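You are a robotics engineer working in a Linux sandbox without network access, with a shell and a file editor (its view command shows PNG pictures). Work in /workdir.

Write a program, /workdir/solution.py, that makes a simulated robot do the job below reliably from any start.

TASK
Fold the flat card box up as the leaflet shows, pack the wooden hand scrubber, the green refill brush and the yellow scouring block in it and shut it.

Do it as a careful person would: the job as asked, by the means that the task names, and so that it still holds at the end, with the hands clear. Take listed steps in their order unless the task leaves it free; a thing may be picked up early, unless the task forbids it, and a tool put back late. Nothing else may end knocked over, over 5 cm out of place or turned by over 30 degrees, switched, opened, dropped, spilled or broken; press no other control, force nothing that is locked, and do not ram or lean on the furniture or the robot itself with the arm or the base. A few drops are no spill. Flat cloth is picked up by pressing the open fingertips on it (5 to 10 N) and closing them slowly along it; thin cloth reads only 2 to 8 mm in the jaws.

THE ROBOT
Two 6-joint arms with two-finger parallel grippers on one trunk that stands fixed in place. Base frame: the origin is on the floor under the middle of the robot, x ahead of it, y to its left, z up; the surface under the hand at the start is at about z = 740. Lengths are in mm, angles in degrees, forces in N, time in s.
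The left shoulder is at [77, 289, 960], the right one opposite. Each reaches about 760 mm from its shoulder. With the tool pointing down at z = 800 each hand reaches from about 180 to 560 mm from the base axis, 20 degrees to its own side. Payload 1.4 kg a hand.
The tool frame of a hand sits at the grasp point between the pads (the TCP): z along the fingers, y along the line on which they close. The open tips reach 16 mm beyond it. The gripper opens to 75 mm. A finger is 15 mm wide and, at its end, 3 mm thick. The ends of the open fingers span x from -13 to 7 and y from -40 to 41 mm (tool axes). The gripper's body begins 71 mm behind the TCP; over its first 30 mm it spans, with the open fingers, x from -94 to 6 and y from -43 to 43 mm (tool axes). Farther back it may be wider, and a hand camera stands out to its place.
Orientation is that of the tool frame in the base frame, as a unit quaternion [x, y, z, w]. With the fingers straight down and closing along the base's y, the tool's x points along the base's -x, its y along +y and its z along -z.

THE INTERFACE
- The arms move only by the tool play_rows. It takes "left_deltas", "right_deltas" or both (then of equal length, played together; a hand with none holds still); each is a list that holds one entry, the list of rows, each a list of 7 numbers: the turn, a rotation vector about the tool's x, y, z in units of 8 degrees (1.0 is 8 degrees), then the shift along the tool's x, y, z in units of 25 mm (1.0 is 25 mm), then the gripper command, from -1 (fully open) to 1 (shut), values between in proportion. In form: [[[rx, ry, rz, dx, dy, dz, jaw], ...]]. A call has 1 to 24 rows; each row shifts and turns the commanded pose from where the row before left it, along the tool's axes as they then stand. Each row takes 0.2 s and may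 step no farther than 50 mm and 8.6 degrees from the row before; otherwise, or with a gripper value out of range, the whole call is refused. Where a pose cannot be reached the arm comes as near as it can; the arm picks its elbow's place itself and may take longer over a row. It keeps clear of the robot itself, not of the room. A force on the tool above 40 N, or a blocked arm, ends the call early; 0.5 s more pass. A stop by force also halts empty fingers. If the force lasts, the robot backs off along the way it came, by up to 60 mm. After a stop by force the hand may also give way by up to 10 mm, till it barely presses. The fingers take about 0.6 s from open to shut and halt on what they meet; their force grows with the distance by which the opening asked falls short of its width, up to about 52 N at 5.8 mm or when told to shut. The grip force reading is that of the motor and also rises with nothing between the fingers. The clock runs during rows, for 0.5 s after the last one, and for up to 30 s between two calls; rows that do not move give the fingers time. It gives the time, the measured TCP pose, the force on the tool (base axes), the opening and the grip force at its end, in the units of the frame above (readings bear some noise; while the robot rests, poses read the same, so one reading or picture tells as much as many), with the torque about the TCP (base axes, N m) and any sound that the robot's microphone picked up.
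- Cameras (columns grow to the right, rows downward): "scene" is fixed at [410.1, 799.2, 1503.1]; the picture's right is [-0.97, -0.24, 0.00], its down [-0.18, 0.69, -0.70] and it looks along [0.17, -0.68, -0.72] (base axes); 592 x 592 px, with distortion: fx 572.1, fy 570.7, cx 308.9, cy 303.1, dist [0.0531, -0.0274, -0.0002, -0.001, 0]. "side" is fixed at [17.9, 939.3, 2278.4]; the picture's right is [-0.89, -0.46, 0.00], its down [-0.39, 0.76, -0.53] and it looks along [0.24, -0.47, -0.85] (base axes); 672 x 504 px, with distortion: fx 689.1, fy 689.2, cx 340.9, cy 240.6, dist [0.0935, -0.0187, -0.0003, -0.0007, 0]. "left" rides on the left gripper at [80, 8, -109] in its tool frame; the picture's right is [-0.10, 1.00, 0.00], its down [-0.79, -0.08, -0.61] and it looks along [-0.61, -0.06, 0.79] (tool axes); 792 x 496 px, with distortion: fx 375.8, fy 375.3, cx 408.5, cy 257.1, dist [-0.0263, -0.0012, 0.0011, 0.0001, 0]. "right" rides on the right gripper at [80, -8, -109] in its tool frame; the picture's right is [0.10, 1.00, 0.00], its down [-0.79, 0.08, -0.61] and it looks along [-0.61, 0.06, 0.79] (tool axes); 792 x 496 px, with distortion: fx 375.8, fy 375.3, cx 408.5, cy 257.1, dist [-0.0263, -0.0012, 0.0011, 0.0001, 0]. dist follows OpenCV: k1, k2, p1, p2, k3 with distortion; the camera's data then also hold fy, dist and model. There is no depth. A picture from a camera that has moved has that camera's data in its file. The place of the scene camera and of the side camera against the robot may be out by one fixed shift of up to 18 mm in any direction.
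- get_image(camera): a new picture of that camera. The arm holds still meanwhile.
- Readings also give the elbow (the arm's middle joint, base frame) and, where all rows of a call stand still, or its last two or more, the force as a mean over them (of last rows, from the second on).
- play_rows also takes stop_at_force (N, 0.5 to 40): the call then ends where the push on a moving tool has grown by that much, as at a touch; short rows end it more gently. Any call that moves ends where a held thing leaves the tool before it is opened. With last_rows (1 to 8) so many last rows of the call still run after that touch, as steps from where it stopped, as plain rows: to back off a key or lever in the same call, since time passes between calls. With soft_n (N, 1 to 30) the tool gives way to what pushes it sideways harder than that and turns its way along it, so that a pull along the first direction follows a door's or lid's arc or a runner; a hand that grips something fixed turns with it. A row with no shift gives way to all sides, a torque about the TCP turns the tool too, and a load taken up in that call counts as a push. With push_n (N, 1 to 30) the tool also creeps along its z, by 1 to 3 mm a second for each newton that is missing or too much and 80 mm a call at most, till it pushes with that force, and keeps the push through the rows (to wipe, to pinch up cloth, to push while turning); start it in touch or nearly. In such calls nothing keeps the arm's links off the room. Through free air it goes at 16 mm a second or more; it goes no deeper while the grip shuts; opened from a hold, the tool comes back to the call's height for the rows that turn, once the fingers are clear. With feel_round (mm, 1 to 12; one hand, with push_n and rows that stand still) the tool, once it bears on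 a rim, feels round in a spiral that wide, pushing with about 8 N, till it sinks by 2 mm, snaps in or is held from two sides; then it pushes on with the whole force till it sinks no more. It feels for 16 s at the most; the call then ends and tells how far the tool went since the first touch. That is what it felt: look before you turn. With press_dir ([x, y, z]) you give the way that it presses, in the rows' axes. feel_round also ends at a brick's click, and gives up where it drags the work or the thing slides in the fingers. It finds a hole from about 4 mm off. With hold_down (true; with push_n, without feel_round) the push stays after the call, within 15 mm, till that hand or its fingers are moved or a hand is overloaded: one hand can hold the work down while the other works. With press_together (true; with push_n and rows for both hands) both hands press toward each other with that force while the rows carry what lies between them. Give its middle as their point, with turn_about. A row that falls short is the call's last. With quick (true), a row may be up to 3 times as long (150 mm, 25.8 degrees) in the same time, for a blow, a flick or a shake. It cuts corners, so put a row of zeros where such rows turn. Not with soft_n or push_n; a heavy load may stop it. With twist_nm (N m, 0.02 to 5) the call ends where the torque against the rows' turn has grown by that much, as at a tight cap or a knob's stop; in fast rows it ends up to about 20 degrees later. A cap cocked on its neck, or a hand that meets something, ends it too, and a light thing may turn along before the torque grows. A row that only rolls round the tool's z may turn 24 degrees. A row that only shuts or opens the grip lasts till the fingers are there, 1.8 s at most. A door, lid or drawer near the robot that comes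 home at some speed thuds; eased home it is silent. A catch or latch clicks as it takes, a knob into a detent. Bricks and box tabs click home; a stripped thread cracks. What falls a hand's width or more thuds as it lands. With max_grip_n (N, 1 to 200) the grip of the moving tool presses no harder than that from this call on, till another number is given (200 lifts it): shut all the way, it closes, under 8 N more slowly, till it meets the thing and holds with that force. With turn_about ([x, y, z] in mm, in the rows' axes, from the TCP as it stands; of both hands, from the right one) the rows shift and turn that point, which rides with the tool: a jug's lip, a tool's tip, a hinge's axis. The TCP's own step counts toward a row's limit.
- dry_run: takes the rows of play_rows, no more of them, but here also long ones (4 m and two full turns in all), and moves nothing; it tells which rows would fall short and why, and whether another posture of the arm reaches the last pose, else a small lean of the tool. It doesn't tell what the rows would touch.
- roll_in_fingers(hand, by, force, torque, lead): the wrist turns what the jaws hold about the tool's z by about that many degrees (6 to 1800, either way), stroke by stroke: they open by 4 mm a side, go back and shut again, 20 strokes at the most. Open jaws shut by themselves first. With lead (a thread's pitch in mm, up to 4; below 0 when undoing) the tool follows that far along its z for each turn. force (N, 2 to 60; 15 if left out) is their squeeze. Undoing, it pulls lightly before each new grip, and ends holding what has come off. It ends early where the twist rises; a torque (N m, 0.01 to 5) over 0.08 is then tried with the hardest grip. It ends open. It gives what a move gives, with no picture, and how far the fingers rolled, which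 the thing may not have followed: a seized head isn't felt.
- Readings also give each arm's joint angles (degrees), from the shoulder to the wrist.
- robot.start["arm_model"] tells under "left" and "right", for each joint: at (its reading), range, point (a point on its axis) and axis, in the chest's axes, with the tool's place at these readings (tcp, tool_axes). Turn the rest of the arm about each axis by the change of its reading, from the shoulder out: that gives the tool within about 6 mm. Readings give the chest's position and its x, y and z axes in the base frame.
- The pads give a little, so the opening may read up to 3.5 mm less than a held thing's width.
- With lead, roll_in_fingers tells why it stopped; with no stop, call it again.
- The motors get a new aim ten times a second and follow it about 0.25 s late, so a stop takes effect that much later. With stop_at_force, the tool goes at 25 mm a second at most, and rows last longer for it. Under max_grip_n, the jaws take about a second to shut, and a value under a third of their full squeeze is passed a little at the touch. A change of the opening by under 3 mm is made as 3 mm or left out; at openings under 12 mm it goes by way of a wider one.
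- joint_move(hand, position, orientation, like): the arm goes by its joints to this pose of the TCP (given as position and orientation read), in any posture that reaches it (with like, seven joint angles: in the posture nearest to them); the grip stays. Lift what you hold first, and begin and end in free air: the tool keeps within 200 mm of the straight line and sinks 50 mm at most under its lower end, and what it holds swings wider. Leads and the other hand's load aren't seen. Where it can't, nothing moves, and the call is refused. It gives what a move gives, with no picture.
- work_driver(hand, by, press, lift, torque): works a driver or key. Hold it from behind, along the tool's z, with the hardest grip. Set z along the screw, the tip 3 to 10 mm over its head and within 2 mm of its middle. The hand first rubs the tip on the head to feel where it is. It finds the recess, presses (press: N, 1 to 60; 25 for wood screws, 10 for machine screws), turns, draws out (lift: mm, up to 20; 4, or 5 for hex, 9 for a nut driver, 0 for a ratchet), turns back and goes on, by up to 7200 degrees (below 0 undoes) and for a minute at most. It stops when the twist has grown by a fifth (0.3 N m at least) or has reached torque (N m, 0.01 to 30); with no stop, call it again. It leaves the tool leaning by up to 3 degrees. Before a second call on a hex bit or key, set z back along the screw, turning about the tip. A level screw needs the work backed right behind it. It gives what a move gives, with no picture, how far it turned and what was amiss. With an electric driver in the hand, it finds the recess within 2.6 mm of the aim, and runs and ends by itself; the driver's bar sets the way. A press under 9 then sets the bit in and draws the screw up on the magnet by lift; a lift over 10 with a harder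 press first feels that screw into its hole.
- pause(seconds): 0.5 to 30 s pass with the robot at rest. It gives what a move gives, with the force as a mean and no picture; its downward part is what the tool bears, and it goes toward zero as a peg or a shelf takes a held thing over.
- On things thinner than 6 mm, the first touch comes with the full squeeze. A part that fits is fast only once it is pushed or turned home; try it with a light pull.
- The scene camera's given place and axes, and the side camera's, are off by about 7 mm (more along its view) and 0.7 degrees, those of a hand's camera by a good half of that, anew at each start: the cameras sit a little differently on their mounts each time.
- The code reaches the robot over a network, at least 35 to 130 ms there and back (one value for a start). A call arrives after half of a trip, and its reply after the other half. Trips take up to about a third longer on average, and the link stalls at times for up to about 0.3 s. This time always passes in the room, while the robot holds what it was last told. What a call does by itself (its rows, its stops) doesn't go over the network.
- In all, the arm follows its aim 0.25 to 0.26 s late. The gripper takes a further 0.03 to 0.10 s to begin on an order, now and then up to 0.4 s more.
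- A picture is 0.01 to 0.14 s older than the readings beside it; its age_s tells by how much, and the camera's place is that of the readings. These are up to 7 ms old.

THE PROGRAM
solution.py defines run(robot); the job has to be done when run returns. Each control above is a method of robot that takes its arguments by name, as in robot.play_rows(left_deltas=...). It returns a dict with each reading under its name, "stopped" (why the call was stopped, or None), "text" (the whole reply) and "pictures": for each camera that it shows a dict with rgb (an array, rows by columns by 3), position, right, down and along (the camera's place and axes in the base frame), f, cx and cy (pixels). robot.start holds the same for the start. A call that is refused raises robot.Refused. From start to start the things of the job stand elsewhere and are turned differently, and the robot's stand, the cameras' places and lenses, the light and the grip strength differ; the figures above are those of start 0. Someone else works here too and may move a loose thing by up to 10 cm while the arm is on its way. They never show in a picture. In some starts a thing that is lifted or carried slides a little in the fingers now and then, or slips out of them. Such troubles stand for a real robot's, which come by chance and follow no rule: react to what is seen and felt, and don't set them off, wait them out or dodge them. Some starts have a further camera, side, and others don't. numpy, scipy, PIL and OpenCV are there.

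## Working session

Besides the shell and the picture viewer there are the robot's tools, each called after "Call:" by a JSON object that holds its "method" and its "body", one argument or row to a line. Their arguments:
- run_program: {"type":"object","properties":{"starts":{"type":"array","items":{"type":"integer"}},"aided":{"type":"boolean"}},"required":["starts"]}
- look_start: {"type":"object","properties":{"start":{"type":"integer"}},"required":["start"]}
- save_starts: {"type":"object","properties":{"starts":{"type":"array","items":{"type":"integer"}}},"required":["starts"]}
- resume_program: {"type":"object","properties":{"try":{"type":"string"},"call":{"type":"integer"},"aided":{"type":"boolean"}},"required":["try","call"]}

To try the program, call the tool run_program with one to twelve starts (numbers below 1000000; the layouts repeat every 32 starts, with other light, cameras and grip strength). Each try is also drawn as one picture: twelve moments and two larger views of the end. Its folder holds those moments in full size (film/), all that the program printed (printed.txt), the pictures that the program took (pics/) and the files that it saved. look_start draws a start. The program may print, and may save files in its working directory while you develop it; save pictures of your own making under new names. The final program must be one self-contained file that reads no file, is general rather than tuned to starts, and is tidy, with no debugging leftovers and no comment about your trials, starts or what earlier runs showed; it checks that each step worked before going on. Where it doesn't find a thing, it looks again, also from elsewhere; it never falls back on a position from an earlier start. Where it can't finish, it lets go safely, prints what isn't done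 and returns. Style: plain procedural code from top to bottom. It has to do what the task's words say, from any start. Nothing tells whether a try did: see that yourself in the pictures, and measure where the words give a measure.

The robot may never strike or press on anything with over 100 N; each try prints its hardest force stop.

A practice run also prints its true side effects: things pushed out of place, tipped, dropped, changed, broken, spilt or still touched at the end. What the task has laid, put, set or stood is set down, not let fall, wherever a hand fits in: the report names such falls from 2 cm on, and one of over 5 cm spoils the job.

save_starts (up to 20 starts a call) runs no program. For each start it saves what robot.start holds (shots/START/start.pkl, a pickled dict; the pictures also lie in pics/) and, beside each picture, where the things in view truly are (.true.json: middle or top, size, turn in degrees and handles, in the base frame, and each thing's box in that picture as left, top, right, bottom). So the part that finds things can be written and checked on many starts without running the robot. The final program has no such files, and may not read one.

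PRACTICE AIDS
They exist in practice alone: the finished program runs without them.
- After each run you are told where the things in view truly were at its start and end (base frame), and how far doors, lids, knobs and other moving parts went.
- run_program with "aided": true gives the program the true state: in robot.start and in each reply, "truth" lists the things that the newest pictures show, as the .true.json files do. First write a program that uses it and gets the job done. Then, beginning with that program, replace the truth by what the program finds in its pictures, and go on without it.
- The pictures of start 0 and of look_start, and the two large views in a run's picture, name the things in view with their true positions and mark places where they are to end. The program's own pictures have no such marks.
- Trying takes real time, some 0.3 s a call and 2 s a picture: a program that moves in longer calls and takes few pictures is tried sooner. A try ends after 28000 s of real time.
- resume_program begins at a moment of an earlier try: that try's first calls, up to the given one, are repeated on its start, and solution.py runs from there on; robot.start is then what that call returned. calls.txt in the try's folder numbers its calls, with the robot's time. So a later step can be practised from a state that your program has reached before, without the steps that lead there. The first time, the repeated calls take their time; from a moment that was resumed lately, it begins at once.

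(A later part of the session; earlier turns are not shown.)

```bash
cd /workdir/dev; cat i_items.py j_look.py e_pack.py k_main.py
```

```text
# ---------------------------------------------------------------- finding the things to pack

def prism(length, width, bottom, top):
    """The corners of a block, or points round a disc where length and width are the same."""
    a = np.arange(0, 360, 20)
    plan = vec(cosd(a), sind(a)) if length == width else np.array([(1, 1), (1, -1), (-1, -1), (-1, 1)])
    return np.vstack([np.c_[plan * [length / 2, width / 2], np.full(len(plan), z)] for z in (bottom, top)])


ITEMS = {  # width, the part that stands out in a picture, place and turn in the box
    'yellow scouring block': (45, prism(75, 45, 0, 20), (-41, 4), 90),
    'green refill brush': (49, prism(48, 48, 0, 20), (26, 33), 0),
    'wooden hand scrubber': (32, prism(70, 24, 14, 20), (35, -20), 0)}


def patches(view, name, floor):
    """The pixels and the middle of each patch of about a thing's size that is dark like the scrubber's bristles,
    or yellow-green like the other two things."""
    shown = view['open'] > .99
    if 'scrubber' in name:
        light = np.where(shown, view['light'], np.median(view['light'][shown]))
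        contrast = (cv2.medianBlur((light * 45).astype(np.uint8), 151) / 45 - light) / .4
    else:
        contrast = (view['tone'] - np.median(view['tone'][shown])) / .15
    places = GRID[(norm(GRID - [430, 0, TABLE]) < 470) & (GRID[..., 0] < 760)]
    at = pixels(view, places + (floor - TABLE + 12) * UP)
    for level in (.65, 1, 1.4):
        marks = binary_opening(binary_fill_holes((contrast > level) & shown), iterations=2)
        labels = cv2.connectedComponents(marks.astype(np.uint8))[1]
        on_table = map_coordinates(labels, [at[..., 1], at[..., 0]], order=0)
        areas = np.bincount(on_table) * 25 / np.ptp(ITEMS[name][1][:, :2], axis=0).prod()
        for label in np.flatnonzero((areas > .45) & (areas < 2.4)):
            yield *np.nonzero(labels == label), places[on_table == label, :2].mean(0)


def spot_item(view, name, floor=TABLE + 4):
    """How well the best patch of a view has the thing's shape, and the thing's pose there."""
    corners, best = ITEMS[name][1], (0, None)
    for rows, columns, (x, y) in patches(view, name, floor):
        origin = np.array([columns.min(), rows.min()]) - 30
        patch = np.zeros((np.ptp(rows) + 60, np.ptp(columns) + 60), np.uint8)
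        patch[rows - origin[1], columns - origin[0]] = 1

        def poses(P):
            return shift(vec(P[..., 0], P[..., 1], floor)) @ rz(P[..., 2])

        def overlap(outline):
            hull = cv2.convexHull(((outline - origin) * 16).astype(np.int32))
            drawn = cv2.fillConvexPoly(0 * patch, hull, 1, shift=4)
            return np.count_nonzero(drawn & patch) / np.count_nonzero(drawn | patch)

        P, share = search(lambda P: np.array([overlap(outline) for outline in pixels(view, apply(poses(P), corners))]),
                          (x - 8, y - 8, -100), (x + 8, y + 8, 100))
        whole = sample(view['open'], pixels(view, apply(poses(P), corners * 1.1))).min() > .99
        best = max(best, (share if whole else min(share, .75), poses(P)), key=first)
    return best


def find_item(name, views=()):
    """Finds a thing in these views, or else in new ones: of whatever looked like it, and of more and more of the
    table. Gives the new views."""
    places = [(S[name][:3, 3], (-15, 10, 0, 290))] if name in S else []
    places += [((440, -170, TABLE), (-15, 10, roll, 440)) for roll in (0, 70)]
    places += [((x, y, TABLE), (-15, 15, roll, 400)) for x, y, roll in ((580, -150, 0), (300, -200, -50), (430, 150, 0))]
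    new, seen = [], []
    while True:
        share, pose = max((spot_item(view, name) for view in new[-1:] or views), key=first, default=(0, None))
        debug('spot', name, round(share, 2), share and pose[:2, 3])
        if share > .8:
            S[name] = pose
            return new
        if share > .45 and len(seen) < 4 and all(norm(pose[:3, 3] - place) > 30 for place in seen):
            seen.append(pose[:3, 3])
            places.insert(0, (seen[-1], (-15, 10, 0, 330)))
        if not places:
            raise Setback(f'the {name} was not found')
        travel('right', viewpoint('right', *places.pop(0), other_arm('right')), 0)
        new.append(take_view('right'))


# ---------------------------------------------------------------- keeping track of the box

ANGLES = np.arange(0, 113, 4)
LOOKS = [(-10, 30, 0, 340), (-30, 15, 50, 400), (10, 40, -50, 400)]


def track(views, box, unsure):
    """Fits the box to the views; the creases just worked are searched over their whole range. Gives the state and
    the share of its silhouette that was found."""
    place = dict(x=12, y=12, yaw=5)
    box = fit_box(views, box, place, reaches=(20, 14, 10, 7))[0]
    for names, angles in unsure:
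        box = scan_angles(views, box, names, angles)
    loose = {name: 5 for name in sorted(S['loose']) if box[name] != 0}
    box, _, _, found = fit_box(views, box, {**place, **loose}, reaches=(10, 7, 5, 4, 4))
    if box['tip']:
        box['tip'] = box['back wall'] = (box['tip'] + box['back wall']) / 2
    return box, sum(f.sum() for f in found) / (sum(len(f) for f in found) + 1)


def look():
    """Finds the box anew with both hands' cameras, from other places if need be."""
    S['loose'].update(name for names, _ in S['unsure'] for name in names)
    shown = [(S['box'], S['loose'] | {'base'})]
    shown += [(with_angles(S['box'], names, angle), names) for names, angles in S['unsure'] for angle in angles[[0, -1]]]
    points = np.vstack([apply(T, RIM[name]) for box, names in shown for name, T in panel_poses(box).items() if name in names])
    every = [([name], ANGLES) for name in PANELS if name in S['loose']]
    for wanted in LOOKS:
        left = viewpoint('left', points, wanted)
        right = viewpoint('right', points, wanted, arm_balls('left', left, 75))
        travel('right', right, 0)
        travel('left', left, 0)
        views = [take_view(h) for h in HANDS]
        debug_views(views, True)
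        box, share = track(views, S['box'], S['unsure'])
        if share < .7:
            moved = locate_box(views, S['box'], 125, 40)
            box, share = max((box, share), track(views, moved, S['unsure']), key=second)
        if share < .55:
            box, share = max((box, share), track(views, box, S['unsure'] + every), key=second)
        debug_box('look %.2f' % share, box)
        if share > .55:
            S.update(box=box, unsure=[])
            return
    raise Setback('the box is not to be seen as it should be')


def approach(h, T, distance, gap):
    """Goes to within this distance of a pose and makes sure from there that the box is where it was."""
    travel(h, joints(h, stand_off(h, T, distance)), gap)
    view = take_view(h)
    box, _, _, (found,) = fit_box([view], S['box'], dict(x=4, y=4, yaw=2))
    debug_views([view], None)
    debug_box('glance %s %d/%d' % (h, found.sum(), len(found)), box, False)
    if len(found) > 25 and found.mean() < .3 or norm((blank_pose(box) - blank_pose())[:3, 3]) > 12:
        raise Setback('the box has moved')
    S['box'] = box


# ---------------------------------------------------------------- packing

def item_poses(name, lies, P):
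    """The grasp where the thing lies and where it is to go. The parameters: the tool's lean along the thing and
    across it, and its roll at either place, which for a thing that is not round is one of two."""
    width, _, place, yaw = ITEMS[name]
    rolls = P[..., 2:] if 'brush' in name else 180. * (np.abs(P[..., 2:]) > 90)
    height = 7 + np.abs(P[..., :1]) / 12 + width * np.abs(sind(P[..., 1:2])) / 3
    grasp = shift(height * UP) @ ry(P[..., 0]) @ rx(P[..., 1]) @ DOWN @ shift(-TIP + [0, 0, 3])
    return lies @ rz(rolls[..., 0]) @ grasp, blank_pose() @ shift([*place, CARD]) @ rz(yaw + rolls[..., 1]) @ grasp


def plan_item(h, name, lies):
    def poses(P):
        take, put = item_poses(name, lies, P)
        return np.concatenate([take, shift(35 * UP) @ take, shift(75 * UP) @ put, put], -3)

    P, value = plan_stroke(h, poses, ITEMS[name][0] + np.array([24, 24, 0, 10]), None, (-45, -12, -180, -180),
                           (45, 12, 180, 180), lambda P: (P[:, 0] / 80)**2 + (P[:, 1] / 20)**2, ['tray'])
    return value, h, P


def shove_poses(name, goal, P):
    """The shut fingertips behind a thing, and where they have pushed it to the goal. The parameters: leans and roll."""
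    lies = S[name]
    way = (goal - lies[:3, 3]) / norm(goal - lies[:3, 3])
    half = (ITEMS[name][1] @ lies[:3, :3].T @ way).max()
    behind = half + 12 + np.maximum(P[..., :2] @ way[:2], 0)[..., None] / 4
    points = np.concatenate([lies[:3, 3] - behind * way, goal - (behind - 10) * way], -2)
    return shift(points + 10 * UP) @ leaning(P) @ shift(-TIP)


def plan_shove(h, name, goal):
    P, value = plan_stroke(h, lambda P: shove_poses(name, goal, P), 0, None, (-55, -55, -180), (55, 55, 180),
                           lambda P: (norm(P[:, :2]) / 90)**2, ['tray'])
    return value, h, P


def shove(name, goal, h, P):
    start, end = shove_poses(name, goal, P[None])
    park(OTHER[h])
    travel(h, joints(h, stand_off(h, shift(25 * UP) @ start, 25)), 0)
    go(h, shift(25 * UP) @ start, exact=True)
    go(h, start, exact=True)
    go(h, end, step=6)
    show('shoved', h, TIP, h)
    go(h, shift(35 * UP) @ between(end, start, .1))


def grips(h, name):
    return abs(opening(h) - ITEMS[name][0]) < 9


def set_down(h, name, T):
    """Lowers the held thing till it bears on something, and lets it go."""
    go(h, shift(6 * UP) @ T, step=10, exact=True)
    go(h, T, step=2, force=-2.5 * UP)
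    show('set down, gap %.1f' % opening(h), h)
    if not grips(h, name) or (true_pose(h) - T)[2, 3] > 24:
        go(h, shift(60 * UP) @ T)
        raise Setback(f'the {name} could not be set down')
    go(h, true_pose(h))
    set_gap(h, ITEMS[name][0] + 14)
    go(h, shift(65 * UP) @ T)


def pack(name, _, h, P):
    """Takes a thing into the box; if the box is not ready for it, it goes back where it lay."""
    park(OTHER[h])
    travel(h, joints(h, stand_off(h, item_poses(name, S[name], P)[0], 50)), 75)
    share, lies = spot_item(take_view(h), name)
    debug('  glance at', name, round(share, 2), share and (lies - S[name])[:2, 3], share and turn_of(lies @ inv(S[name]))[2])
    if share < .4 and S['attempt'] % 3 < 2:
        raise Setback(f'the {name} is no longer where it was')
    if share > .8:
        turned = 0 if 'brush' in name else wrap(2 * turn_of(lies @ inv(S[name]))[2]) / 2
        moved, S[name] = norm((lies - S[name])[:3, 3]), shift((lies - S[name])[:3, 3]) @ S[name] @ rz(turned)
        if moved > 15 or abs(turned) > 12:
            raise Setback(f'the {name} has moved')
    take, put = item_poses(name, S[name], P)
    go(h, shift(25 * UP) @ take, gap=min(ITEMS[name][0] + 28, 75), exact=True)
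    go(h, take, exact=True)
    send(h, [S[h]['command']] * 10, [0], max_grip_n=15)
    show('grip %.1f' % opening(h), h)
    if not grips(h, name):
        raise Setback(f'the {name} is not between the fingers')
    try:
        go(h, shift(35 * UP) @ take)
        for T in (shift(70 * UP) @ between(take, put, .3), shift(75 * UP) @ put):
            travel(h, joints(h, T))
            if not grips(h, name):
                S[name] = shift(apply(true_pose(h), TIP) * [1, 1, 0] + TABLE * UP)
                raise Setback(f'the {name} has slipped from the fingers')
        approach(h, T, 0, None)
        put = item_poses(name, S[name], P)[1]
        go(h, shift(70 * UP) @ put, exact=True)
        set_down(h, name, put)
    except Setback:
        if grips(h, name):
            travel(h, joints(h, shift(35 * UP) @ take))
            set_down(h, name, take)
        raise
    show('packed', h, TIP, h)
    S['packed'][name] = S[name][:3, 3]


def best_grasp(name, lies):
    return max((plan_item(h, name, lies) for h in HANDS), key=first)


def pack_next(name):
    """Packs a thing. One that no hand can take as it lies is first shoved to where a packed one lay."""
    find_item(name)
    value, h, P = best_grasp(name, S[name])
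    debug('== pack', name, h, P, round(value, 2))
    x, y, _ = apply(inv(blank_pose()), S[name][:3, 3])
    if abs(x) < 90 and abs(y) < 70 and value < GOOD:
        S['packed'][name] = None
        return
    goals = [goal for goal in S['packed'].values() if goal is not None and 30 < norm(goal - S[name][:3, 3]) < 220]
    for goal in sorted(goals, key=lambda goal: norm(goal - S[name][:3, 3])) * bool(value < GOOD):
        if best_grasp(name, shift(goal - S[name][:3, 3]) @ S[name])[0] > max(value + .3, -1.2):
            shoving, *how = max((plan_shove(h, name, goal) for h in HANDS), key=first)
            debug('  shove', how, round(shoving, 2))
            if shoving > POOR:
                shove(name, goal, *how)
                S[name] = shift(goal - S[name][:3, 3]) @ S[name]
                return
    if value < POOR:
        raise Setback(f'no hand can take the {name} into the box')
    pack(name, None, h, P)


# ---------------------------------------------------------------- the job

def withdraw():
    """Takes the load off both hands, frees the fingers and backs them off."""
    for h in sorted(HANDS, key=lambda h: 'holds' in S[h]):
        S[h].pop('holds', None)
        try:
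            unload(h)
            if opening(h) > 1:
                set_gap(h, min(opening(h) + 20, 75))
            if apply(true_pose(h), TIP)[2] < TABLE + 110 or clearance(h, S[h]['q'], opening(h)) < 30:
                back_off(h, 70)
        except Setback as setback:
            print(setback)


def work(names, plan, act, goal, home, done):
    """Works on these creases till done(name, tries) holds for each, looking after every stroke. Where the arms
    can't do any of them as the box lies, it is moved toward home; a crease that springs back is bent farther."""
    tries, attempts, goals = dict.fromkeys(names, 0), dict.fromkeys(names, 0), dict.fromkeys(names, goal)

    def choose():
        plans = []
        for name in left:
            plans += [(*plan(h, name, goals[name]), name) for h in HANDS]
            if max(plans, key=first)[0] > GOOD:
                break
        return max(plans, key=first)

    for _ in range(2 * len(names) + 8):
        left = sorted((name for name in names if not done(name, tries[name])), key=attempts.get)
        if not left:
            return
        name, S['attempt'] = left[0], attempts[left[0]]
        try:
            value, *how, name = choose()
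            if value < GOOD:
                debug('  in place', name, round(value, 2))
                relocate(home, lambda: choose()[0], value)
                value, *how, name = choose()
            if value < POOR:
                raise Setback(f'the {name} is out of reach')
            debug('==', name, goals[name], *[a for a in how if np.size(a) < 9], round(value, 2))
            S['attempt'] = attempts[name]
            act(name, goals[name], *how)
            tries[name] += 1
            look()
            if goal > 100 and S['box'][name] > 60:
                goals[name] = min(goals[name] + 6, 168)
        except Setback as setback:
            print(setback)
            withdraw()
            look()
        attempts[name] += 1
    if not all(done(name, tries[name]) for name in left):
        raise Setback(f'the {" and the ".join(left)} could not be folded')


def reaches(angle):
    """The test that a crease has got so far; one that springs back each time is let off a little."""
    return lambda name, tries: S['box'][name] > angle - 4 * min(max(tries - 1, 0), 3)


def pack_all():
    S['attempt'] = 0
    for _ in range(14):
        left = [name for name in ITEMS if name not in S['packed']]
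        if not left:
            return
        try:
            pack_next(next((name for name in left if best_grasp(name, S[name])[0] > GOOD), left[0]))
            S['attempt'] = 0
        except Setback as setback:
            attempt = S['attempt'] + 1
            print(setback)
            withdraw()
            look()
            work(['lid'], plan_shut, lambda *_: None, 0, LID_HOME, lambda _, tries: tries)
            S['attempt'] = attempt
    raise Setback(f'the {" and the ".join(left)} could not be packed')


EAR_HOME, FRONT_HOME, TIP_HOME = (405, 100, -95), (380, 100, 0), (390, 110, -35)
WING_HOME, LID_HOME = (290, 110, -100), (390, 110, -8)
STEPS = [
    ('folding the sides up', lambda: work(SIDES, plan_side, fold_side, 151, EAR_HOME, reaches(78))),
    ('folding the ears in', lambda: work(EARS, plan_ear, fold_ear, 160, EAR_HOME, reaches(72))),
    ('setting the sides upright', lambda: work(SIDES, plan_upright, set_upright, 93, EAR_HOME, lambda name, tries: tries or S['box'][name] > 83)),
    ('rolling the front wall', lambda: work(['front wall'], plan_front, fold_front, 0, FRONT_HOME, lambda *_: S['seated'])),
    ('folding the back wall', lambda: work(['back wall'], plan_tipping, tip_tray, 0, TIP_HOME, lambda *_: S['box']['tip'] > 20)),
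    ('folding the wings in', lambda: work(WINGS, plan_side, fold_side, 160, WING_HOME, reaches(86))),
    ('laying the tray down', lambda: work(['base'], plan_lowering, lower_tray, 0, LID_HOME, lambda *_: not S['box']['tip'])),
    ('folding the flap in', lambda: work(['lid flap'], plan_flap, fold_flap, 0, LID_HOME, reaches(28))),
    ('packing', pack_all),
    ('shutting the lid', lambda: work(['lid'], plan_shut, shut_lid, 0, LID_HOME, reaches(82)))]


def run(robot):
    done = 0
    try:
        start_up(robot)
        for _, step in STEPS:
            step()
            done += 1
    except Setback as setback:
        print(f'{setback}. Not done:', ', '.join(name for name, _ in STEPS[done:]))
        withdraw()
    for h in HANDS:
        park(h)
```

```bash
cd /workdir/dev; cat f_shut.py harness.py g_see.py
```

```text
# ---------------------------------------------------------------- shutting the lid

ASTRIDE = 56  # opening with one fingertip on the lid and one behind the back wall
SHUTTING = [{'back wall': 90, 'lid': 45}, {'lid': 62}, {'lid flap': 80}, {'lid': 64, 'lid flap': 106}, {'lid': 76},
            {'lid': 90, 'lid flap': 90}]


def astride_poses(P, k):
    """The parameters: lean along the crease, which finger, place along the crease."""
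    box = stages(SHUTTING, k)
    tilt = np.degrees(np.arccos(np.clip((1 + 50 * sind(box['lid'])) / (ASTRIDE + 1.2), 0, 1)))
    tilt = np.where(np.asarray(k) < 2, np.interp(k, [0, 2], [55, 38]), tilt)
    return pusher('lid', face('lid', box, 50, P[..., 2], .5), tilt, P[..., 0], P[..., 1], -ASTRIDE / 2 - 1.2)


def tuck_poses(P, k):
    """The parameters: lean along the crease, which way round the hand is, place along the crease, tilt."""
    points = face('lid flap', stages(SHUTTING, k), 28, P[..., 2], np.interp(k, [2, 4], [1, 2.4]))
    return pusher('lid', points, P[..., 3], P[..., 0], P[..., 1], 0)


def plan_shut(h, *_):
    """This hand lowers the lid; the other one backs the front wall and then tucks the flap in."""
    k, late = np.array([0, 1, 2, 5.]), np.array([2, 3, 4, 5.])
    P, value = plan_stroke(h, lambda P: astride_poses(P, k), ASTRIDE, stages(SHUTTING, k), (-20, -1, -15), (20, 1, 15),
                           lambda P: (P[:, 0] / 40)**2 + (P[:, 2] / 60)**2)
    if value < POOR:
        return value, h
    work = swept_balls(h, astride_poses(P, k), ASTRIDE, -8 * outward('lid') - 5 * UP)
    Q, tuck = plan_stroke(OTHER[h], lambda Q: tuck_poses(Q, late), 0, stages(SHUTTING, late), (-30, -1, -15, -50),
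                          (30, 1, 15, -20), lambda Q: (((Q - [0, 0, 0, -30]) / 60)**2).sum(1), other=work)
    spot, held = plan_hold(OTHER[h], work, stages(SHUTTING, [0, 1, 1.5, 2]), (-10, -86), (10, -86), (0, -86), height=0)
    return value + tuck + held / 2, h, P, Q, spot


def press_lid(h, P, finger, ks, force, most):
    for k in ks:
        force = push(h, astride_poses(P, k), plane('lid', stages(SHUTTING, k))[:, :3, 2], force, most=most, point=finger)
        debug(' [k%.1f %.1fN]' % (k[-1], force), end='')
    show('lid', h, finger, OTHER[h])


def tuck_flap(h, P, Q, finger):
    """The other hand bends the flap in and takes the lid down with it, while this one backs the box."""
    g, out, start = OTHER[h], outward('lid'), tuck_poses(Q, 2)
    travel(g, joints(g, stand_off(g, start, 50)), 0)
    go(g, backed(start, 5), exact=True)
    force, (backing, _) = 0, split_load(h, S[h]['q'], S[h]['load'], finger)
    for k in np.linspace(2, 5, 37)[1:].reshape(-1, 3):
        slid = shift(out * (out @ (apply(true_pose(h), finger) - apply(astride_poses(P, k[0]), finger))))
        ways = -plane('lid', stages(SHUTTING, k))[:, :3, 0]
        before, force = force, push(g, slid @ tuck_poses(Q, k), ways, force, most=11)
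        path = joints(h, astride_poses(P, k))
        backing = backing - (force - before) * (ways[-1] @ out) * out
        follow(h, path, load=load_for(h, path, backing, finger), tail=1)
        give = np.radians(jacobian(h, path[-1], finger)[:3] @ load_for(h, path[-1], np.eye(3), finger).T)
        backing = backing + .5 * np.linalg.solve(give, lag(h, path[-1], finger))
        show('k%.2f %.1fN back %s' % (k[-1], force, blank_pose()[:3, :3].T @ backing), g, TIP, g if k[-1] in (3, 4, 5) else None)


def shut_lid(_, __, h, P, Q, spot):
    g, out = OTHER[h], outward('lid')
    finger = TIP - [0, (ASTRIDE / 2 + 1.2) * np.sign(P[1]), 0]
    hold(g, spot, force=14)
    behind = shift(-15 * plane('lid')[:3, 2])
    approach(h, behind @ astride_poses(P, 0), 40, ASTRIDE)
    S['unsure'] = LID_UNSURE
    go(h, behind @ astride_poses(P, 0), exact=True)
    go(h, astride_poses(P, 0), step=5)
    press_lid(h, P, finger, np.linspace(0, 2, 25)[1:].reshape(-1, 4), 1, 9)
    let_go(g)
    tuck_flap(h, P, Q, finger)
    path = joints(h, astride_poses(P, np.array([5.1, 5.2])))
    follow(h, path, load=load_for(h, path, -5 * UP - 2 * out, finger))
    go(g, shift(10 * UP - 10 * out) @ true_pose(g), step=4)
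    go(g, shift(70 * UP) @ true_pose(g))
    press_lid(h, P, finger, np.linspace(5.2, 6, 9)[1:].reshape(-1, 2), 5, 12)
    back_off(h, 50)
    S['box'].update({'back wall': 89, 'lid': 91, 'lid flap': 88})

import os, pickle, time, builtins
np.set_printoptions(suppress=True, linewidth=200, precision=1)
ROLL_SHOWS = (1, 5, 7, 9)
MOCK = os.getcwd() == '/tmp/mock'; T0 = time.time(); TRUTH = {}; COUNT = [0]
def debug(*a, **k):
    if MOCK: return builtins.print(*a, **k)
    with open('log.txt', 'a') as f: builtins.print(*a, **k, file=f)
def print(*a): debug('PRINT', *a)
def debug_reply():
    r = S['reply']
    if r.get('heard') or r['stopped'] or 'out of reach' in r['text']:
        debug('  ODD', r.get('heard'), r['stopped'], [l[:150] for l in r['text'].split('\n') if 'out of reach' in l])
        if 'thud' in str(r.get('heard')) or r['stopped'] and 'held thing' not in r['stopped']:
            import traceback
            debug('     ', [f.name for f in traceback.extract_stack()[-7:-2]], *[(np.delete(r[h + '_joint angles'], 2), r[h + '_wrist_force']) for h in HANDS])
def take_picture(camera):
    g = S['robot'].get_image(camera=camera); listen(g)
    if TRUTH.get('t') != S['reply']['t']: TRUTH.clear()
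    TRUTH.update({t['name']: t for t in g.get('truth', [])}, t=S['reply']['t'])
    return g['pictures'][camera]
def saved(): return {k: v for k, v in S.items() if k not in ('robot', 'reply')}
def checkpoint(name):
    r = S['robot'].pause(seconds=.5); read(r)
def debug_resume(robot):
    import glob, re
    runs = [d for d in glob.glob('/workdir/runs/%s*' % RESUME[0]) if MOCK and d.endswith(RESUME[0]) or not MOCK and os.path.exists(d + '/log.txt') and any(abs(float(t) - robot.start['t']) < .3 for t in re.findall('CHECKPOINT %d (\\S+)' % RESUME[1], open(d + '/log.txt').read()))]
    S.update(pickle.load(open('%s/ck_%d.pkl' % (runs[0], RESUME[1]), 'rb'))); S['robot'] = robot; S.setdefault('attempt', 0)
    if MOCK: robot.mock_sync(S)
    read(robot.start)
    return RESUME[1]
SHORT = {'left side':'LS','right side':'RS','left front ear':'LF','right front ear':'RF','left back ear':'LB','right back ear':'RB','front wall':'FW','wall top':'WT','inner wall':'IW','back wall':'BW','lid':'LID','lid flap':'FL','left lid wing':'LW','right lid wing':'RW'}
def true_box(T, box):
    now = {n: T['flat card box ' + n]['now'] for n in SHORT if 'flat card box ' + n in T}
    seen = {n: T[k]['centre'] for n in PANELS for k in ['flat card box' + (' ' + n) * (n != 'base')] if k in T}
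    if len(seen) < 3: return None, now
    K = PLACE + ('tip',) * bool(box['tip']); x0 = np.array([box[k] for k in K], float)
    def f(x):
        Ps = panel_poses({**box, **now, **dict(zip(K, x))})
        return np.concatenate([apply(Ps[n], [*(np.min(PANELS[n][3], 0) + np.max(PANELS[n][3], 0)) / 2, 1.5]) - c for n, c in seen.items()] + [(x - x0) * .01])
    return dict(zip(K, least_squares(f, x0, loss='soft_l1').x)), now
def debug_box(tag, box, angles=True):
    p, now = true_box(TRUTH, box)
    o = '  #%d %s at %.0f %.0f %.0f' % (COUNT[0], tag, *[box[k] for k in PLACE])
    if p: o += ' err %s' % np.array([box[k] - p[k] for k in p])
    if angles: o += ' ' + ' '.join('%s=%.0f' % (SHORT[n], box[n]) + ('(%.0f)' % now[n] if n in now and abs(now[n] - box[n]) > 2.5 else '') for n in SHORT if abs(box[n]) > .5 or abs(now.get(n, 0)) > 2.5)
    debug(o)
def debug_tight(h, clear, wanted):
    if (clear - wanted).min() < -8: debug('TRAVEL tight', h, clear[::2].round())
_start_up = start_up
def start_up(robot):
    n = debug_resume(robot) if RESUME else _start_up(robot) or checkpoint('0') or 0
    STEPS[:] = [(name, lambda step=step, i=i: (step(), checkpoint(str(i + 1)))) for i, (name, step) in enumerate(STEPS)][n:STOP]
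def debug_views(views, worked):
    COUNT[0] += 1
    if MOCK: return
    V = [dict({k: x for k, x in v.items() if k not in ('rgb', 'light', 'warm', 'tone', 'open')}, png=cv2.imencode('.png', v['rgb'])[1]) for v in views]
    pickle.dump(dict(S={k: v for k, v in saved().items() if k != 'clutter'}, views=V, worked=worked, truth=dict(TRUTH)), open('v%03d.pkl' % COUNT[0], 'wb'))
def show(tag, h=None, tip=TIP, cam=None):
    o = '    ' + tag
    if cam and SHOWS and not MOCK:
        pic = take_picture(cam); COUNT[0] += 1
        cv2.imwrite('s%03d_%s.png' % (COUNT[0], tag.split()[0]), pic['rgb'][..., ::-1])
        p, now = true_box(TRUTH, S['box'])
        if p: o += ' err %s' % np.array([S['box'][k] - p[k] for k in p])
        o += ' ' + ' '.join('%s=%.0f' % (SHORT[n], v) for n, v in now.items() if abs(v - S['box'][n]) > 2.5)
        if h and tag[0] == 'k' and 'inner wall' in now and not S['seated']:
            X = apply(inv(plane('inner wall', state(now))) @ true_pose(h), [TIP + [0, s * opening(h) / 2, 0] for s in (1, -1)])
            o += ' r,off %s' % X[X[:, 2].argmin() if opening(h) < 3 else np.abs(X[:, 2]).argmin(), ::2]
    if h: o += ' tip %s F %s' % (apply(inv(blank_pose()) @ true_pose(h), tip).round(1), (blank_pose()[:3, :3].T @ np.array(S['reply'][h + '_wrist_force'])).round(0))
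    debug(o)


# ---------------------------------------------------------------- pictures

def camera_pose(picture):
    T = shift(picture['position'])
    T[:3, :3] = Rotation.from_matrix(np.transpose([picture[axis] for axis in ('right', 'down', 'along')])).as_matrix()
    return T


def pixels(view, X, pose=None):
    """Where points appear in a view."""
    X = apply(inv(view['pose'] if pose is None else pose), X)
    x, y = np.moveaxis(np.clip(X[..., :2] / np.maximum(X[..., 2:], 1), -2, 2), -1, 0)
    k1, k2, p1, p2, k3 = view.get('dist', [0] * 5)
    r2 = np.minimum(x * x + y * y, 2)
    gain = 1 + r2 * (k1 + r2 * (k2 + r2 * k3))
    return vec(view['f'] * (x * gain + 2 * p1 * x * y + p2 * (r2 + 2 * x * x)) + view['cx'],
               view.get('fy', view['f']) * (y * gain + 2 * p2 * x * y + p1 * (r2 + 2 * y * y)) + view['cy'])


def sample(image, at):
    return map_coordinates(image, [at[..., 1], at[..., 0]], order=1)


def make_view(picture, pose):
    """Adds the brightness, two colour measures that shade leaves alone, and where no arm is in the way."""
    red, green, blue = np.moveaxis(np.log(cv2.GaussianBlur(picture['rgb'].astype(np.float32), (0, 0), .9) + 8), -1, 0)
    view = dict(picture, pose=pose, light=green.copy(), warm=red - green, tone=green - .45 * red - .55 * blue)
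    view['open'] = np.pad(np.ones(np.array(red.shape) - 6, np.float32), 3)
    for h in HANDS:
        middles, radii = arm_balls(h, S[h]['q'], opening(h))
        for X, at, r in zip(apply(inv(pose), middles), pixels(view, middles), radii):
            if X[2] > r + 30 and norm(X[:2]) < 1.6 * X[2]:
                cv2.circle(view['open'], at.astype(int).tolist(), int(view['f'] * (r + 6) / X[2]) + 2, 0, -1)
    return view


def take_picture(camera):
    reply = S['robot'].get_image(camera=camera)
    listen(reply)
    return reply['pictures'][camera]


def take_view(h):
    picture = take_picture(h)
    return dict(make_view(picture, true_pose(h) @ S[h]['mount']), hand=h, q=S[h]['q'])


def peak(strength, offsets):
    """For each row, the place and the height of its highest hump."""
    top = strength.max(1)
    weights = np.maximum(strength - .6 * top[:, None], 0) * (np.abs(offsets - offsets[strength.argmax(1), None]) < 3)
    return weights @ offsets / (weights.sum(1) + 1e-9), top


def robust_step(J, miss, scale, sigma, prior, spread):
    """The step that best takes out these misses and the priors' misses, heedless of outliers, with its covariance."""
    step = np.zeros(len(prior))
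    for widen in (3, 2, 1.4, 1, 1, 1):
        weights = 1 / (1 + ((miss - J @ step) / (scale * widen))**2)**2 / sigma**2
        covariance = inv(J.T @ (J * weights[:, None]) + np.diag(spread**-2.))
        step = covariance @ (J.T @ (weights * miss) + prior / spread**2)
    return step, covariance


# ---------------------------------------------------------------- finding the box in pictures

WIDE = (20, 14, 10, 7, 5, 4, 4)  # pixels searched for an edge, round by round


def panel_model(name):
    """The planes that bound a panel, and points with their directions along its rim."""
    corners = np.c_[PANELS[name][3], np.zeros(len(PANELS[name][3]))]
    planes, points, ways = [(0, 0, 1, -CARD), (0, 0, -1, 0)], [], []
    for a, b in zip(corners, np.roll(corners, -1, 0)):
        way = (b - a) / norm(b - a)
        planes.append((way[1], -way[0], 0, way[0] * a[1] - way[1] * a[0]))
        for X in a + np.arange(4, norm(b - a) - 3, 7)[:, None] * way:
            on_tab = X[1] < -187 and 33 < abs(X[0]) < 74
            if not on_tab:
                points.append(X)
                ways.append(way)
    return np.array(planes, float), np.array(points), np.array(ways)


MODELS = {name: panel_model(name) for name in PANELS}


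def cast(eye, targets, poses):
    """How far along the way from the eye to each target the box is met (1 at the target), and its normal there."""
    depth, normals = np.full(len(targets), np.inf), np.zeros((len(targets), 3))
    for name, T in poses.items():
        planes = MODELS[name][0] @ inv(T)
        rate = (targets - eye) @ planes[:, :3].T + 1e-9
        t = -(planes[:, :3] @ eye + planes[:, 3]) / rate
        enter = np.where(rate < 0, t, 0)
        near = enter.max(1)
        met = (near < np.where(rate > 0, t, np.inf).min(1)) & (near < depth)
        depth[met], normals[met] = near[met], planes[enter[met].argmax(1), :3]
    return depth, normals


def box_edges(view, box, names=PANELS):
    """Points of the box's edges that a view should show: their panel, place on the blank, place in the room, the way
    across the edge (outward on the silhouette), and whether they are on the silhouette."""
    poses, eye = panel_poses(box), view['pose'][:3, 3]
    rims = [(name, z) for name in names for z in (0, CARD / 2, CARD)]
    panel = np.concatenate([[list(PANELS).index(name)] * len(MODELS[name][1]) for name, _ in rims])
    flat = np.vstack([MODELS[name][1] + z * UP for name, z in rims])
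    X = np.vstack([apply(poses[name], MODELS[name][1] + z * UP) for name, z in rims])
    across = np.cross(X - eye, np.vstack([MODELS[name][2] @ poses[name][:3, :3].T for name, _ in rims]))
    steep = norm(across) / norm(X - eye) > .25
    across /= norm(across)[:, None]
    shown = steep & (sample(view['open'], pixels(view, X)) > .99)
    panel, flat, X, across = panel[shown], flat[shown], X[shown], across[shown]
    depth, normals = cast(eye, (X + np.multiply.outer([-4, -.4, .4, 4], across)).reshape(-1, 3), poses)
    met, normals = np.isfinite(depth).reshape(4, -1), normals.reshape(4, -1, 3)
    behind = (np.minimum(depth, 9).reshape(4, -1) - 1) * norm(X - eye)
    middle = flat[:, 2] == CARD / 2
    on_table = eye[0] + (X[:, 0] - eye[0]) * (eye[2] - TABLE) / np.maximum(eye[2] - X[:, 2], 1) > S['edge'] + 5
    outer = ~middle & on_table & (met[0] == met[1]) & (met[2] == met[3]) & (met[1] != met[2])
    inner = middle & met.all(0) & (np.abs(behind[1:3].min(0)) < 5) & ((normals[0] * normals[3]).sum(1) < .8)
    across[met[3]] *= -1
    return [part[outer | inner] for part in (panel, flat, X, across, outer)]


def edge_profiles(view, X, across, outer, reach):
    """The edges' pixels and normals, offsets along these, and how strong an edge there is at each (1 is plain)."""
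    at = pixels(view, X)
    normal = pixels(view, X + across) - at
    normal /= norm(normal)[:, None]
    offsets = np.arange(-reach - 2, reach + 2.1, .5)
    grid = at[:, None] + offsets[:, None] * normal[:, None] + np.multiply.outer([-2, 0, 2], normal[:, None, ::-1] * [1, -1])
    tone, light, free = (sample(view[key], grid).mean(0) for key in ('tone', 'light', 'open'))
    strength = np.where(outer[:, None], (tone[:, :-8] - tone[:, 8:]) / .06, np.abs(light[:, :-8] - light[:, 8:]) / .2)
    return at, normal, offsets[4:-4], strength * (np.minimum(free[:, :-8], free[:, 8:]) > .99)


def fit_box(views, box, spreads, camera_spread=(1.5, .3), reaches=(14, 10, 7, 5, 4, 4)):
    """Adjusts the named values of the box's state, each within its spread, and the cameras' poses to the pictures.
    Gives the state, the cameras' poses, the covariance and, for each view, which silhouette points were found."""
    keys, prior = list(spreads), np.array([box[key] for key in spreads], float)
    n, about = len(keys), np.array([0, 0, 150.])
    spread = np.r_[list(spreads.values()), np.tile(np.repeat(camera_spread, 3), len(views))]
    x = np.zeros(len(spread))
    for reach in reaches:
        varied = {**box, **dict(zip(keys, (prior + x[:n] + np.eye(n + 1, n, -1) * .1).T))}
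        poses = np.stack([np.broadcast_to(T, (n + 1, 4, 4)) for T in panel_poses(varied).values()], 1)
        rows, found = [], []
        for i, view in enumerate(views):
            own = slice(n + 6 * i, n + 6 * i + 6)
            cameras = [view['pose'] @ nudge(x[own] + step, about) for step in np.eye(7, 6, -1) * .1]
            view = dict(view, pose=cameras[0])
            panel, flat, X, across, outer = box_edges(view, {**box, **dict(zip(keys, prior + x[:n]))})
            at, normal, offsets, strength = edge_profiles(view, X, across, outer, reach)
            miss, top = peak(strength * (1 - .3 * (offsets / reach)**2), offsets)
            J = np.zeros((len(X), len(x)))
            moved = np.einsum('knij,nj->kni', poses[1:, panel, :3], np.c_[flat, np.ones(len(X))])
            J[:, :n] = ((pixels(view, moved) - at) * normal).sum(-1).T * 10
            J[:, own] = ((pixels(view, X, np.array(cameras[1:])) - at) * normal).sum(-1).T * 10
            rows.append((J[top > .5], miss[top > .5], np.where(outer, 1, 2.5)[top > .5]))
            found.append(((top > .5) & (np.abs(miss) < 2))[outer])
        J, miss, loose = join(*rows)
        step, covariance = robust_step(J, miss, max(reach / 3, 1.5) * np.sqrt(loose), 1.5 * loose, -x, spread)
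        x += step
    cameras = [view['pose'] @ nudge(x[n + 6 * i:n + 6 * i + 6], about) for i, view in enumerate(views)]
    return {**box, **dict(zip(keys, prior + x[:n]))}, cameras, covariance, found


def with_angles(box, names, angles):
    """The state with these creases at one angle, or at one each."""
    return {**box, **dict(zip(names, np.broadcast_to(angles, len(names))))}


def scan_angles(views, box, names, angles):
    """The state, of those with the creases at these angles, in which their panels' edges stand out best."""
    moving = [name for name, (parent, *_) in PANELS.items() if name in names or parent in names or 'tip' in names]
    scores = np.zeros(len(angles))
    for i, angle in enumerate(angles):
        for view in views:
            _, _, X, across, outer = box_edges(view, with_angles(box, names, angle), moving)
            scores[i] += (np.minimum(edge_profiles(view, X, across, outer, 3)[3].max(1, initial=0), 1.2) - .45).sum()
    return with_angles(box, names, angles[scores.argmax()])


def locate_box(views, box, shifts, turns):
    """The state, of those shifted and turned by so much, whose silhouette parts card from table best."""
    probes = []
    for view in views:
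        eye, poses = view['pose'][:3, 3], panel_poses(box)
        X = apply(blank_pose(box), np.mgrid[-210:211:15, -250:381:15, 3:4].reshape(3, -1).T)
        met = np.isfinite(cast(eye, X, poses)[0]).reshape(29, -1).astype(np.uint8)
        band = cv2.morphologyEx(met, cv2.MORPH_GRADIENT, np.ones((5, 5))).ravel() > 0
        probes.append((apply(inv(blank_pose(box)), X[band]), met.ravel()[band] * 2. - 1))

    def score(P):
        total = 0
        for view, (X, sign) in zip(views, probes):
            at = pixels(view, apply(blank_pose(dict(zip(PLACE, P.T))), X))
            tone, free = sample(view['tone'], at), sample(view['open'], at) * (sample(view['light'], at) > 3.7)
            level = (tone * free).sum(1, keepdims=True) / (free.sum(1, keepdims=True) + 1)
            total = total + (np.clip(tone - level, -.04, .04) * free) @ sign
        return total

    steps = np.arange(-shifts, shifts + 1, 25)
    grid = vec(*np.meshgrid(steps, steps, np.arange(-turns, turns + 1, 10))).reshape(-1, 3) + [box['x'], box['y'], box['yaw']]
    scores = np.concatenate([score(part) for part in np.array_split(grid, len(grid) // 500 + 1)])
    best, _ = max((search(score, P - [25, 25, 10], P + [25, 25, 10]) for P in grid[np.argsort(-scores)[:3]]), key=second)
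    return {**box, 'x': best[0], 'y': best[1], 'yaw': wrap(best[2])}
```

```bash
cd /workdir/dev; cat mock2.py allmock.sh mksum.py sub.py ck.sh final.py x4.py vs.py off.py; cat head.txt; ls /workdir/runs | tail -20
```

```text
# mock2.py RUN STEP : kinematic dry test of the steps after a checkpoint, every stroke assumed to work
import sys,os,time
sys.path.insert(0,'/workdir/dev')
from mock import Mock
os.makedirs('/tmp/mock',exist_ok=True); os.chdir('/tmp/mock')
g={}; exec(open(os.environ.get('SOL','/workdir/solution.py')).read(),g); S=g['S']
g['RESUME']=(sys.argv[1],int(sys.argv[2])); g['SHOWS']=0; g['STOP']=None
g['show']=lambda *a,**k:None; g['checkpoint']=lambda n:print('CHECK',n,'cpu %.0f'%time.process_time(),'rows',m.rows)
dbg=g['debug']; g['debug']=lambda *a,**k:None if k else dbg(*a)
m=Mock(int(sys.argv[1].split('start')[1]),g)
held=[0]
pr=m.play_rows
def play(**k):
    r=pr(**k)
    for h in g['HANDS']:
        if h+'_deltas' in k: r[h+'_finger_gap']=max(r[h+'_finger_gap'],held[0])
    return r
m.play_rows=play
def wrap(name,gap=0,after=None):
    f=g[name]
    def w(*a,**k):
        held[0]=gap(*a) if callable(gap) else gap
        try: r=f(*a,**k)
        finally: held[0]=0
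        if after: after(*a)
        return r
    g[name]=w
def look():
    S['loose'].update(n for names,_ in S['unsure'] for n in names); S['unsure']=[]
    for h in g['HANDS']: g['park'](h)
g['look']=look
g['approach']=lambda h,T,d,gap:g['travel'](h,g['joints'](h,g['stand_off'](h,T,d)),gap)
g['find_item']=lambda *a:[]; g['spot_item']=lambda v,n:(.5,S[n]); g['take_view']=lambda h:None
wrap('lead',2); wrap('pack',lambda name,*a:g['ITEMS'][name][0])
wrap('fold_side',0,lambda name,*a:S['box'].update({name:88}))
wrap('fold_ear',0,lambda name,*a:S['box'].update({name:89,g['PANELS'][name][0]:74}))
wrap('seat_tabs',9,lambda *a:(S['box'].update(g['SEATED']),S.update(seated=True)))
g['run'](m)
#!/bin/bash
# allmock.sh [layouts] : kinematic dry runs from the synthetic checkpoints
mkdir -p /tmp/mk; cp /workdir/solution.py /tmp/mk/solution.py
echo ${@:-$(seq 0 31)} | tr ' ' '\n' | xargs -P 2 -I{} sh -c 'OPENBLAS_NUM_THREADS=1 SOL=/tmp/mk/solution.py nice -n 15 python3 /workdir/dev/mock2.py syn_start{} 0 > /tmp/mk/{}.txt 2>&1'
import re,sys,os
for n in map(int,sys.argv[1:]):
    t=open(f'/tmp/mk/{n}.txt').read()
    o=[]
    for l in t.split('\n'):
        if l.startswith('=='):
            v=float(l.split()[-1]); 
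            if v<-1: o.append('%s %s %.1f'%(' '.join(l.split()[1:4])[:16],'',v))
        elif l.startswith('PRINT') or 'Error' in l: o.append('!'+l[6:70])
        elif l.startswith('  drag'): o.append('drag')
        elif l.startswith('  shove'): o.append('shove')
        elif l.startswith('TRAVEL'): o.append('tight')
    ck=re.findall(r'CHECK (\d+) cpu (\d+) rows (\d+)',t)
    print(n,ck[-1] if ck else None,'carries',t.count('  carry'),'; '.join(o)[:400])
def sub(f,*pairs):
    f='/workdir/dev/'+f; s=open(f).read()
    for a,b in zip(pairs[::2],pairs[1::2]):
        assert s.count(a)==1,(f,a,s.count(a)); s=s.replace(a,b)
    open(f,'w').write(s)
def cut(f,a,b,new):
    f='/workdir/dev/'+f; s=open(f).read(); i=s.index(a); j=s.index(b,i) if b else len(s)
    open(f,'w').write(s[:i]+new+s[j:])
#!/bin/bash
# ck.sh RUN : the call numbers of a run's checkpoints
for d in /workdir/runs/$1*; do echo -n "$(basename $d):"; grep -o "CHECKPOINT .*" $d/log.txt | while read _ n t _; do echo -n " ck_$n=$(awk -v t=$t '$4=="pause" && ($2-t)^2<.02 {print $1}' $d/calls.txt | tail -1)"; done; echo; done
# final.py : builds the finished program from the parts, without the debug lines
import re,subprocess
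src=''.join(open('/workdir/dev/'+p).read() for p in open('/workdir/dev/parts.txt').read().split())
src=''.join(l for l in src.splitlines(True) if not re.match(r'\s*(debug\w*|show|checkpoint)\(',l))
head=open('/workdir/dev/head.txt').read()
open('/workdir/solution.py','w').write(head+src)
compile(src,'s','exec')
assert not re.search(r'debug|show\(|checkpoint|RESUME',src), re.findall(r'.*(?:debug|show\(|checkpoint|RESUME).*',src)
print(len(src.splitlines()),'lines; longest',max(map(len,src.splitlines())))
import glob,re,cv2,sys,os,numpy as np,json
exec(open('/workdir/dev/draw.py').read())
ims=[]
for s in sys.argv[1:]:
    d='/workdir/runs/061_start'+s
    L=open(d+'/log.txt').read(); t8=float(re.search(r'CHECKPOINT 8 (\S+)',L).group(1)); m=re.search(r'CHECKPOINT 9 (\S+)',L); t9=float(m.group(1)) if m else 1e9
    calls=[l.split() for l in open(d+'/calls.txt') if 'get_image' in l]
    F=sorted((f for f in glob.glob(d+'/pics/*.png') if not os.path.basename(f).startswith('000')),key=lambda f:int(os.path.basename(f).split('_')[0]))
    print(len(F),len(calls))
    F=[f for f,l in zip(F[::-1],calls[::-1]) if t8<float(l[1])<t9][::-1]
    for f in F[-5:-2]:
        im=cv2.imread(f); cv2.putText(im,'%s %s'%(s,os.path.basename(f)),(5,25),0,.9,(0,255,255),2); ims.append(im)
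sheet(ims,3,520)
# vs.py RUN n n n ... : sheet of the pictures behind log marks (v###.pkl or s###*.png), with the tray's true place
import sys,glob,pickle,cv2,numpy as np
exec(open('/workdir/dev/draw.py').read())
d=glob.glob('/workdir/runs/'+sys.argv[1])[0]; ims=[]
for n in map(int,sys.argv[2:]):
    for f in glob.glob(d+'/s%03d_*.png'%n): im=cv2.imread(f); cv2.putText(im,f.split('/')[-1],(5,25),0,.9,(0,255,255),2); ims.append(im)
    for f in glob.glob(d+'/v%03d.pkl'%n):
        D=pickle.load(open(f,'rb')); t=D['truth'].get('grey order tray'); print(n,t and (t['centre'],t['yaw']))
        for v in D['views']: im=cv2.imdecode(v['png'],1)[...,::-1].copy(); cv2.putText(im,'#%d %s'%(n,v['hand']),(5,25),0,.9,(0,255,255),2); ims.append(im)
ims=[(255*(i/255.)**.75).astype(np.uint8) for i in ims]
sheet(ims,min(len(ims),3) if len(ims)!=4 else 2,520)
import pickle,sys,time,builtins
debug=lambda *a,**k:builtins.print(*a,**k)
show=debug_reply=debug_views=debug_box=checkpoint=lambda *a,**k:None
exec(''.join(open('/workdir/dev/'+f).read() for f in open('/workdir/dev/parts.txt').read().split()+['draw.py']))
np.set_printoptions(suppress=True,precision=1,linewidth=200)
for h in HANDS: S[h]=dict(cal=np.zeros(12),q=np.array([-30,0,95,70,90,0.]),gap=0,load=np.zeros(6))
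S.update(attempt=0,clutter=[],edge=0,clicks=0,loose=set(),unsure=[],reply={h+'_finger_gap':0 for h in HANDS})
FLAT={n:0. for n in PANELS if n!='base'}
S['box']=dict(x=400.,y=105.,yaw=-95.,tip=0.,**FLAT)
TRAY={**{n:90. for n in PANELS if 'side' in n or 'ear' in n},'front wall':90,'wall top':85,'inner wall':94}
"""Folds the flat card box, packs the three things in it and shuts it.

The hand cameras first look at the flat blank from many postures, which gives each arm's errors. From then on a model
of the box is fitted to pictures after every stroke, and each stroke is planned on that model: one hand holds the card
down, the other one folds. Where the arms can't reach a crease, the box is slid to where they can.
"""
syn_start2
syn_start20
syn_start21
syn_start22
syn_start23
syn_start24
syn_start25
syn_start26
syn_start27
syn_start28
syn_start29
syn_start3
syn_start30
syn_start31
syn_start4
syn_start5
syn_start6
syn_start7
syn_start8
syn_start9
```

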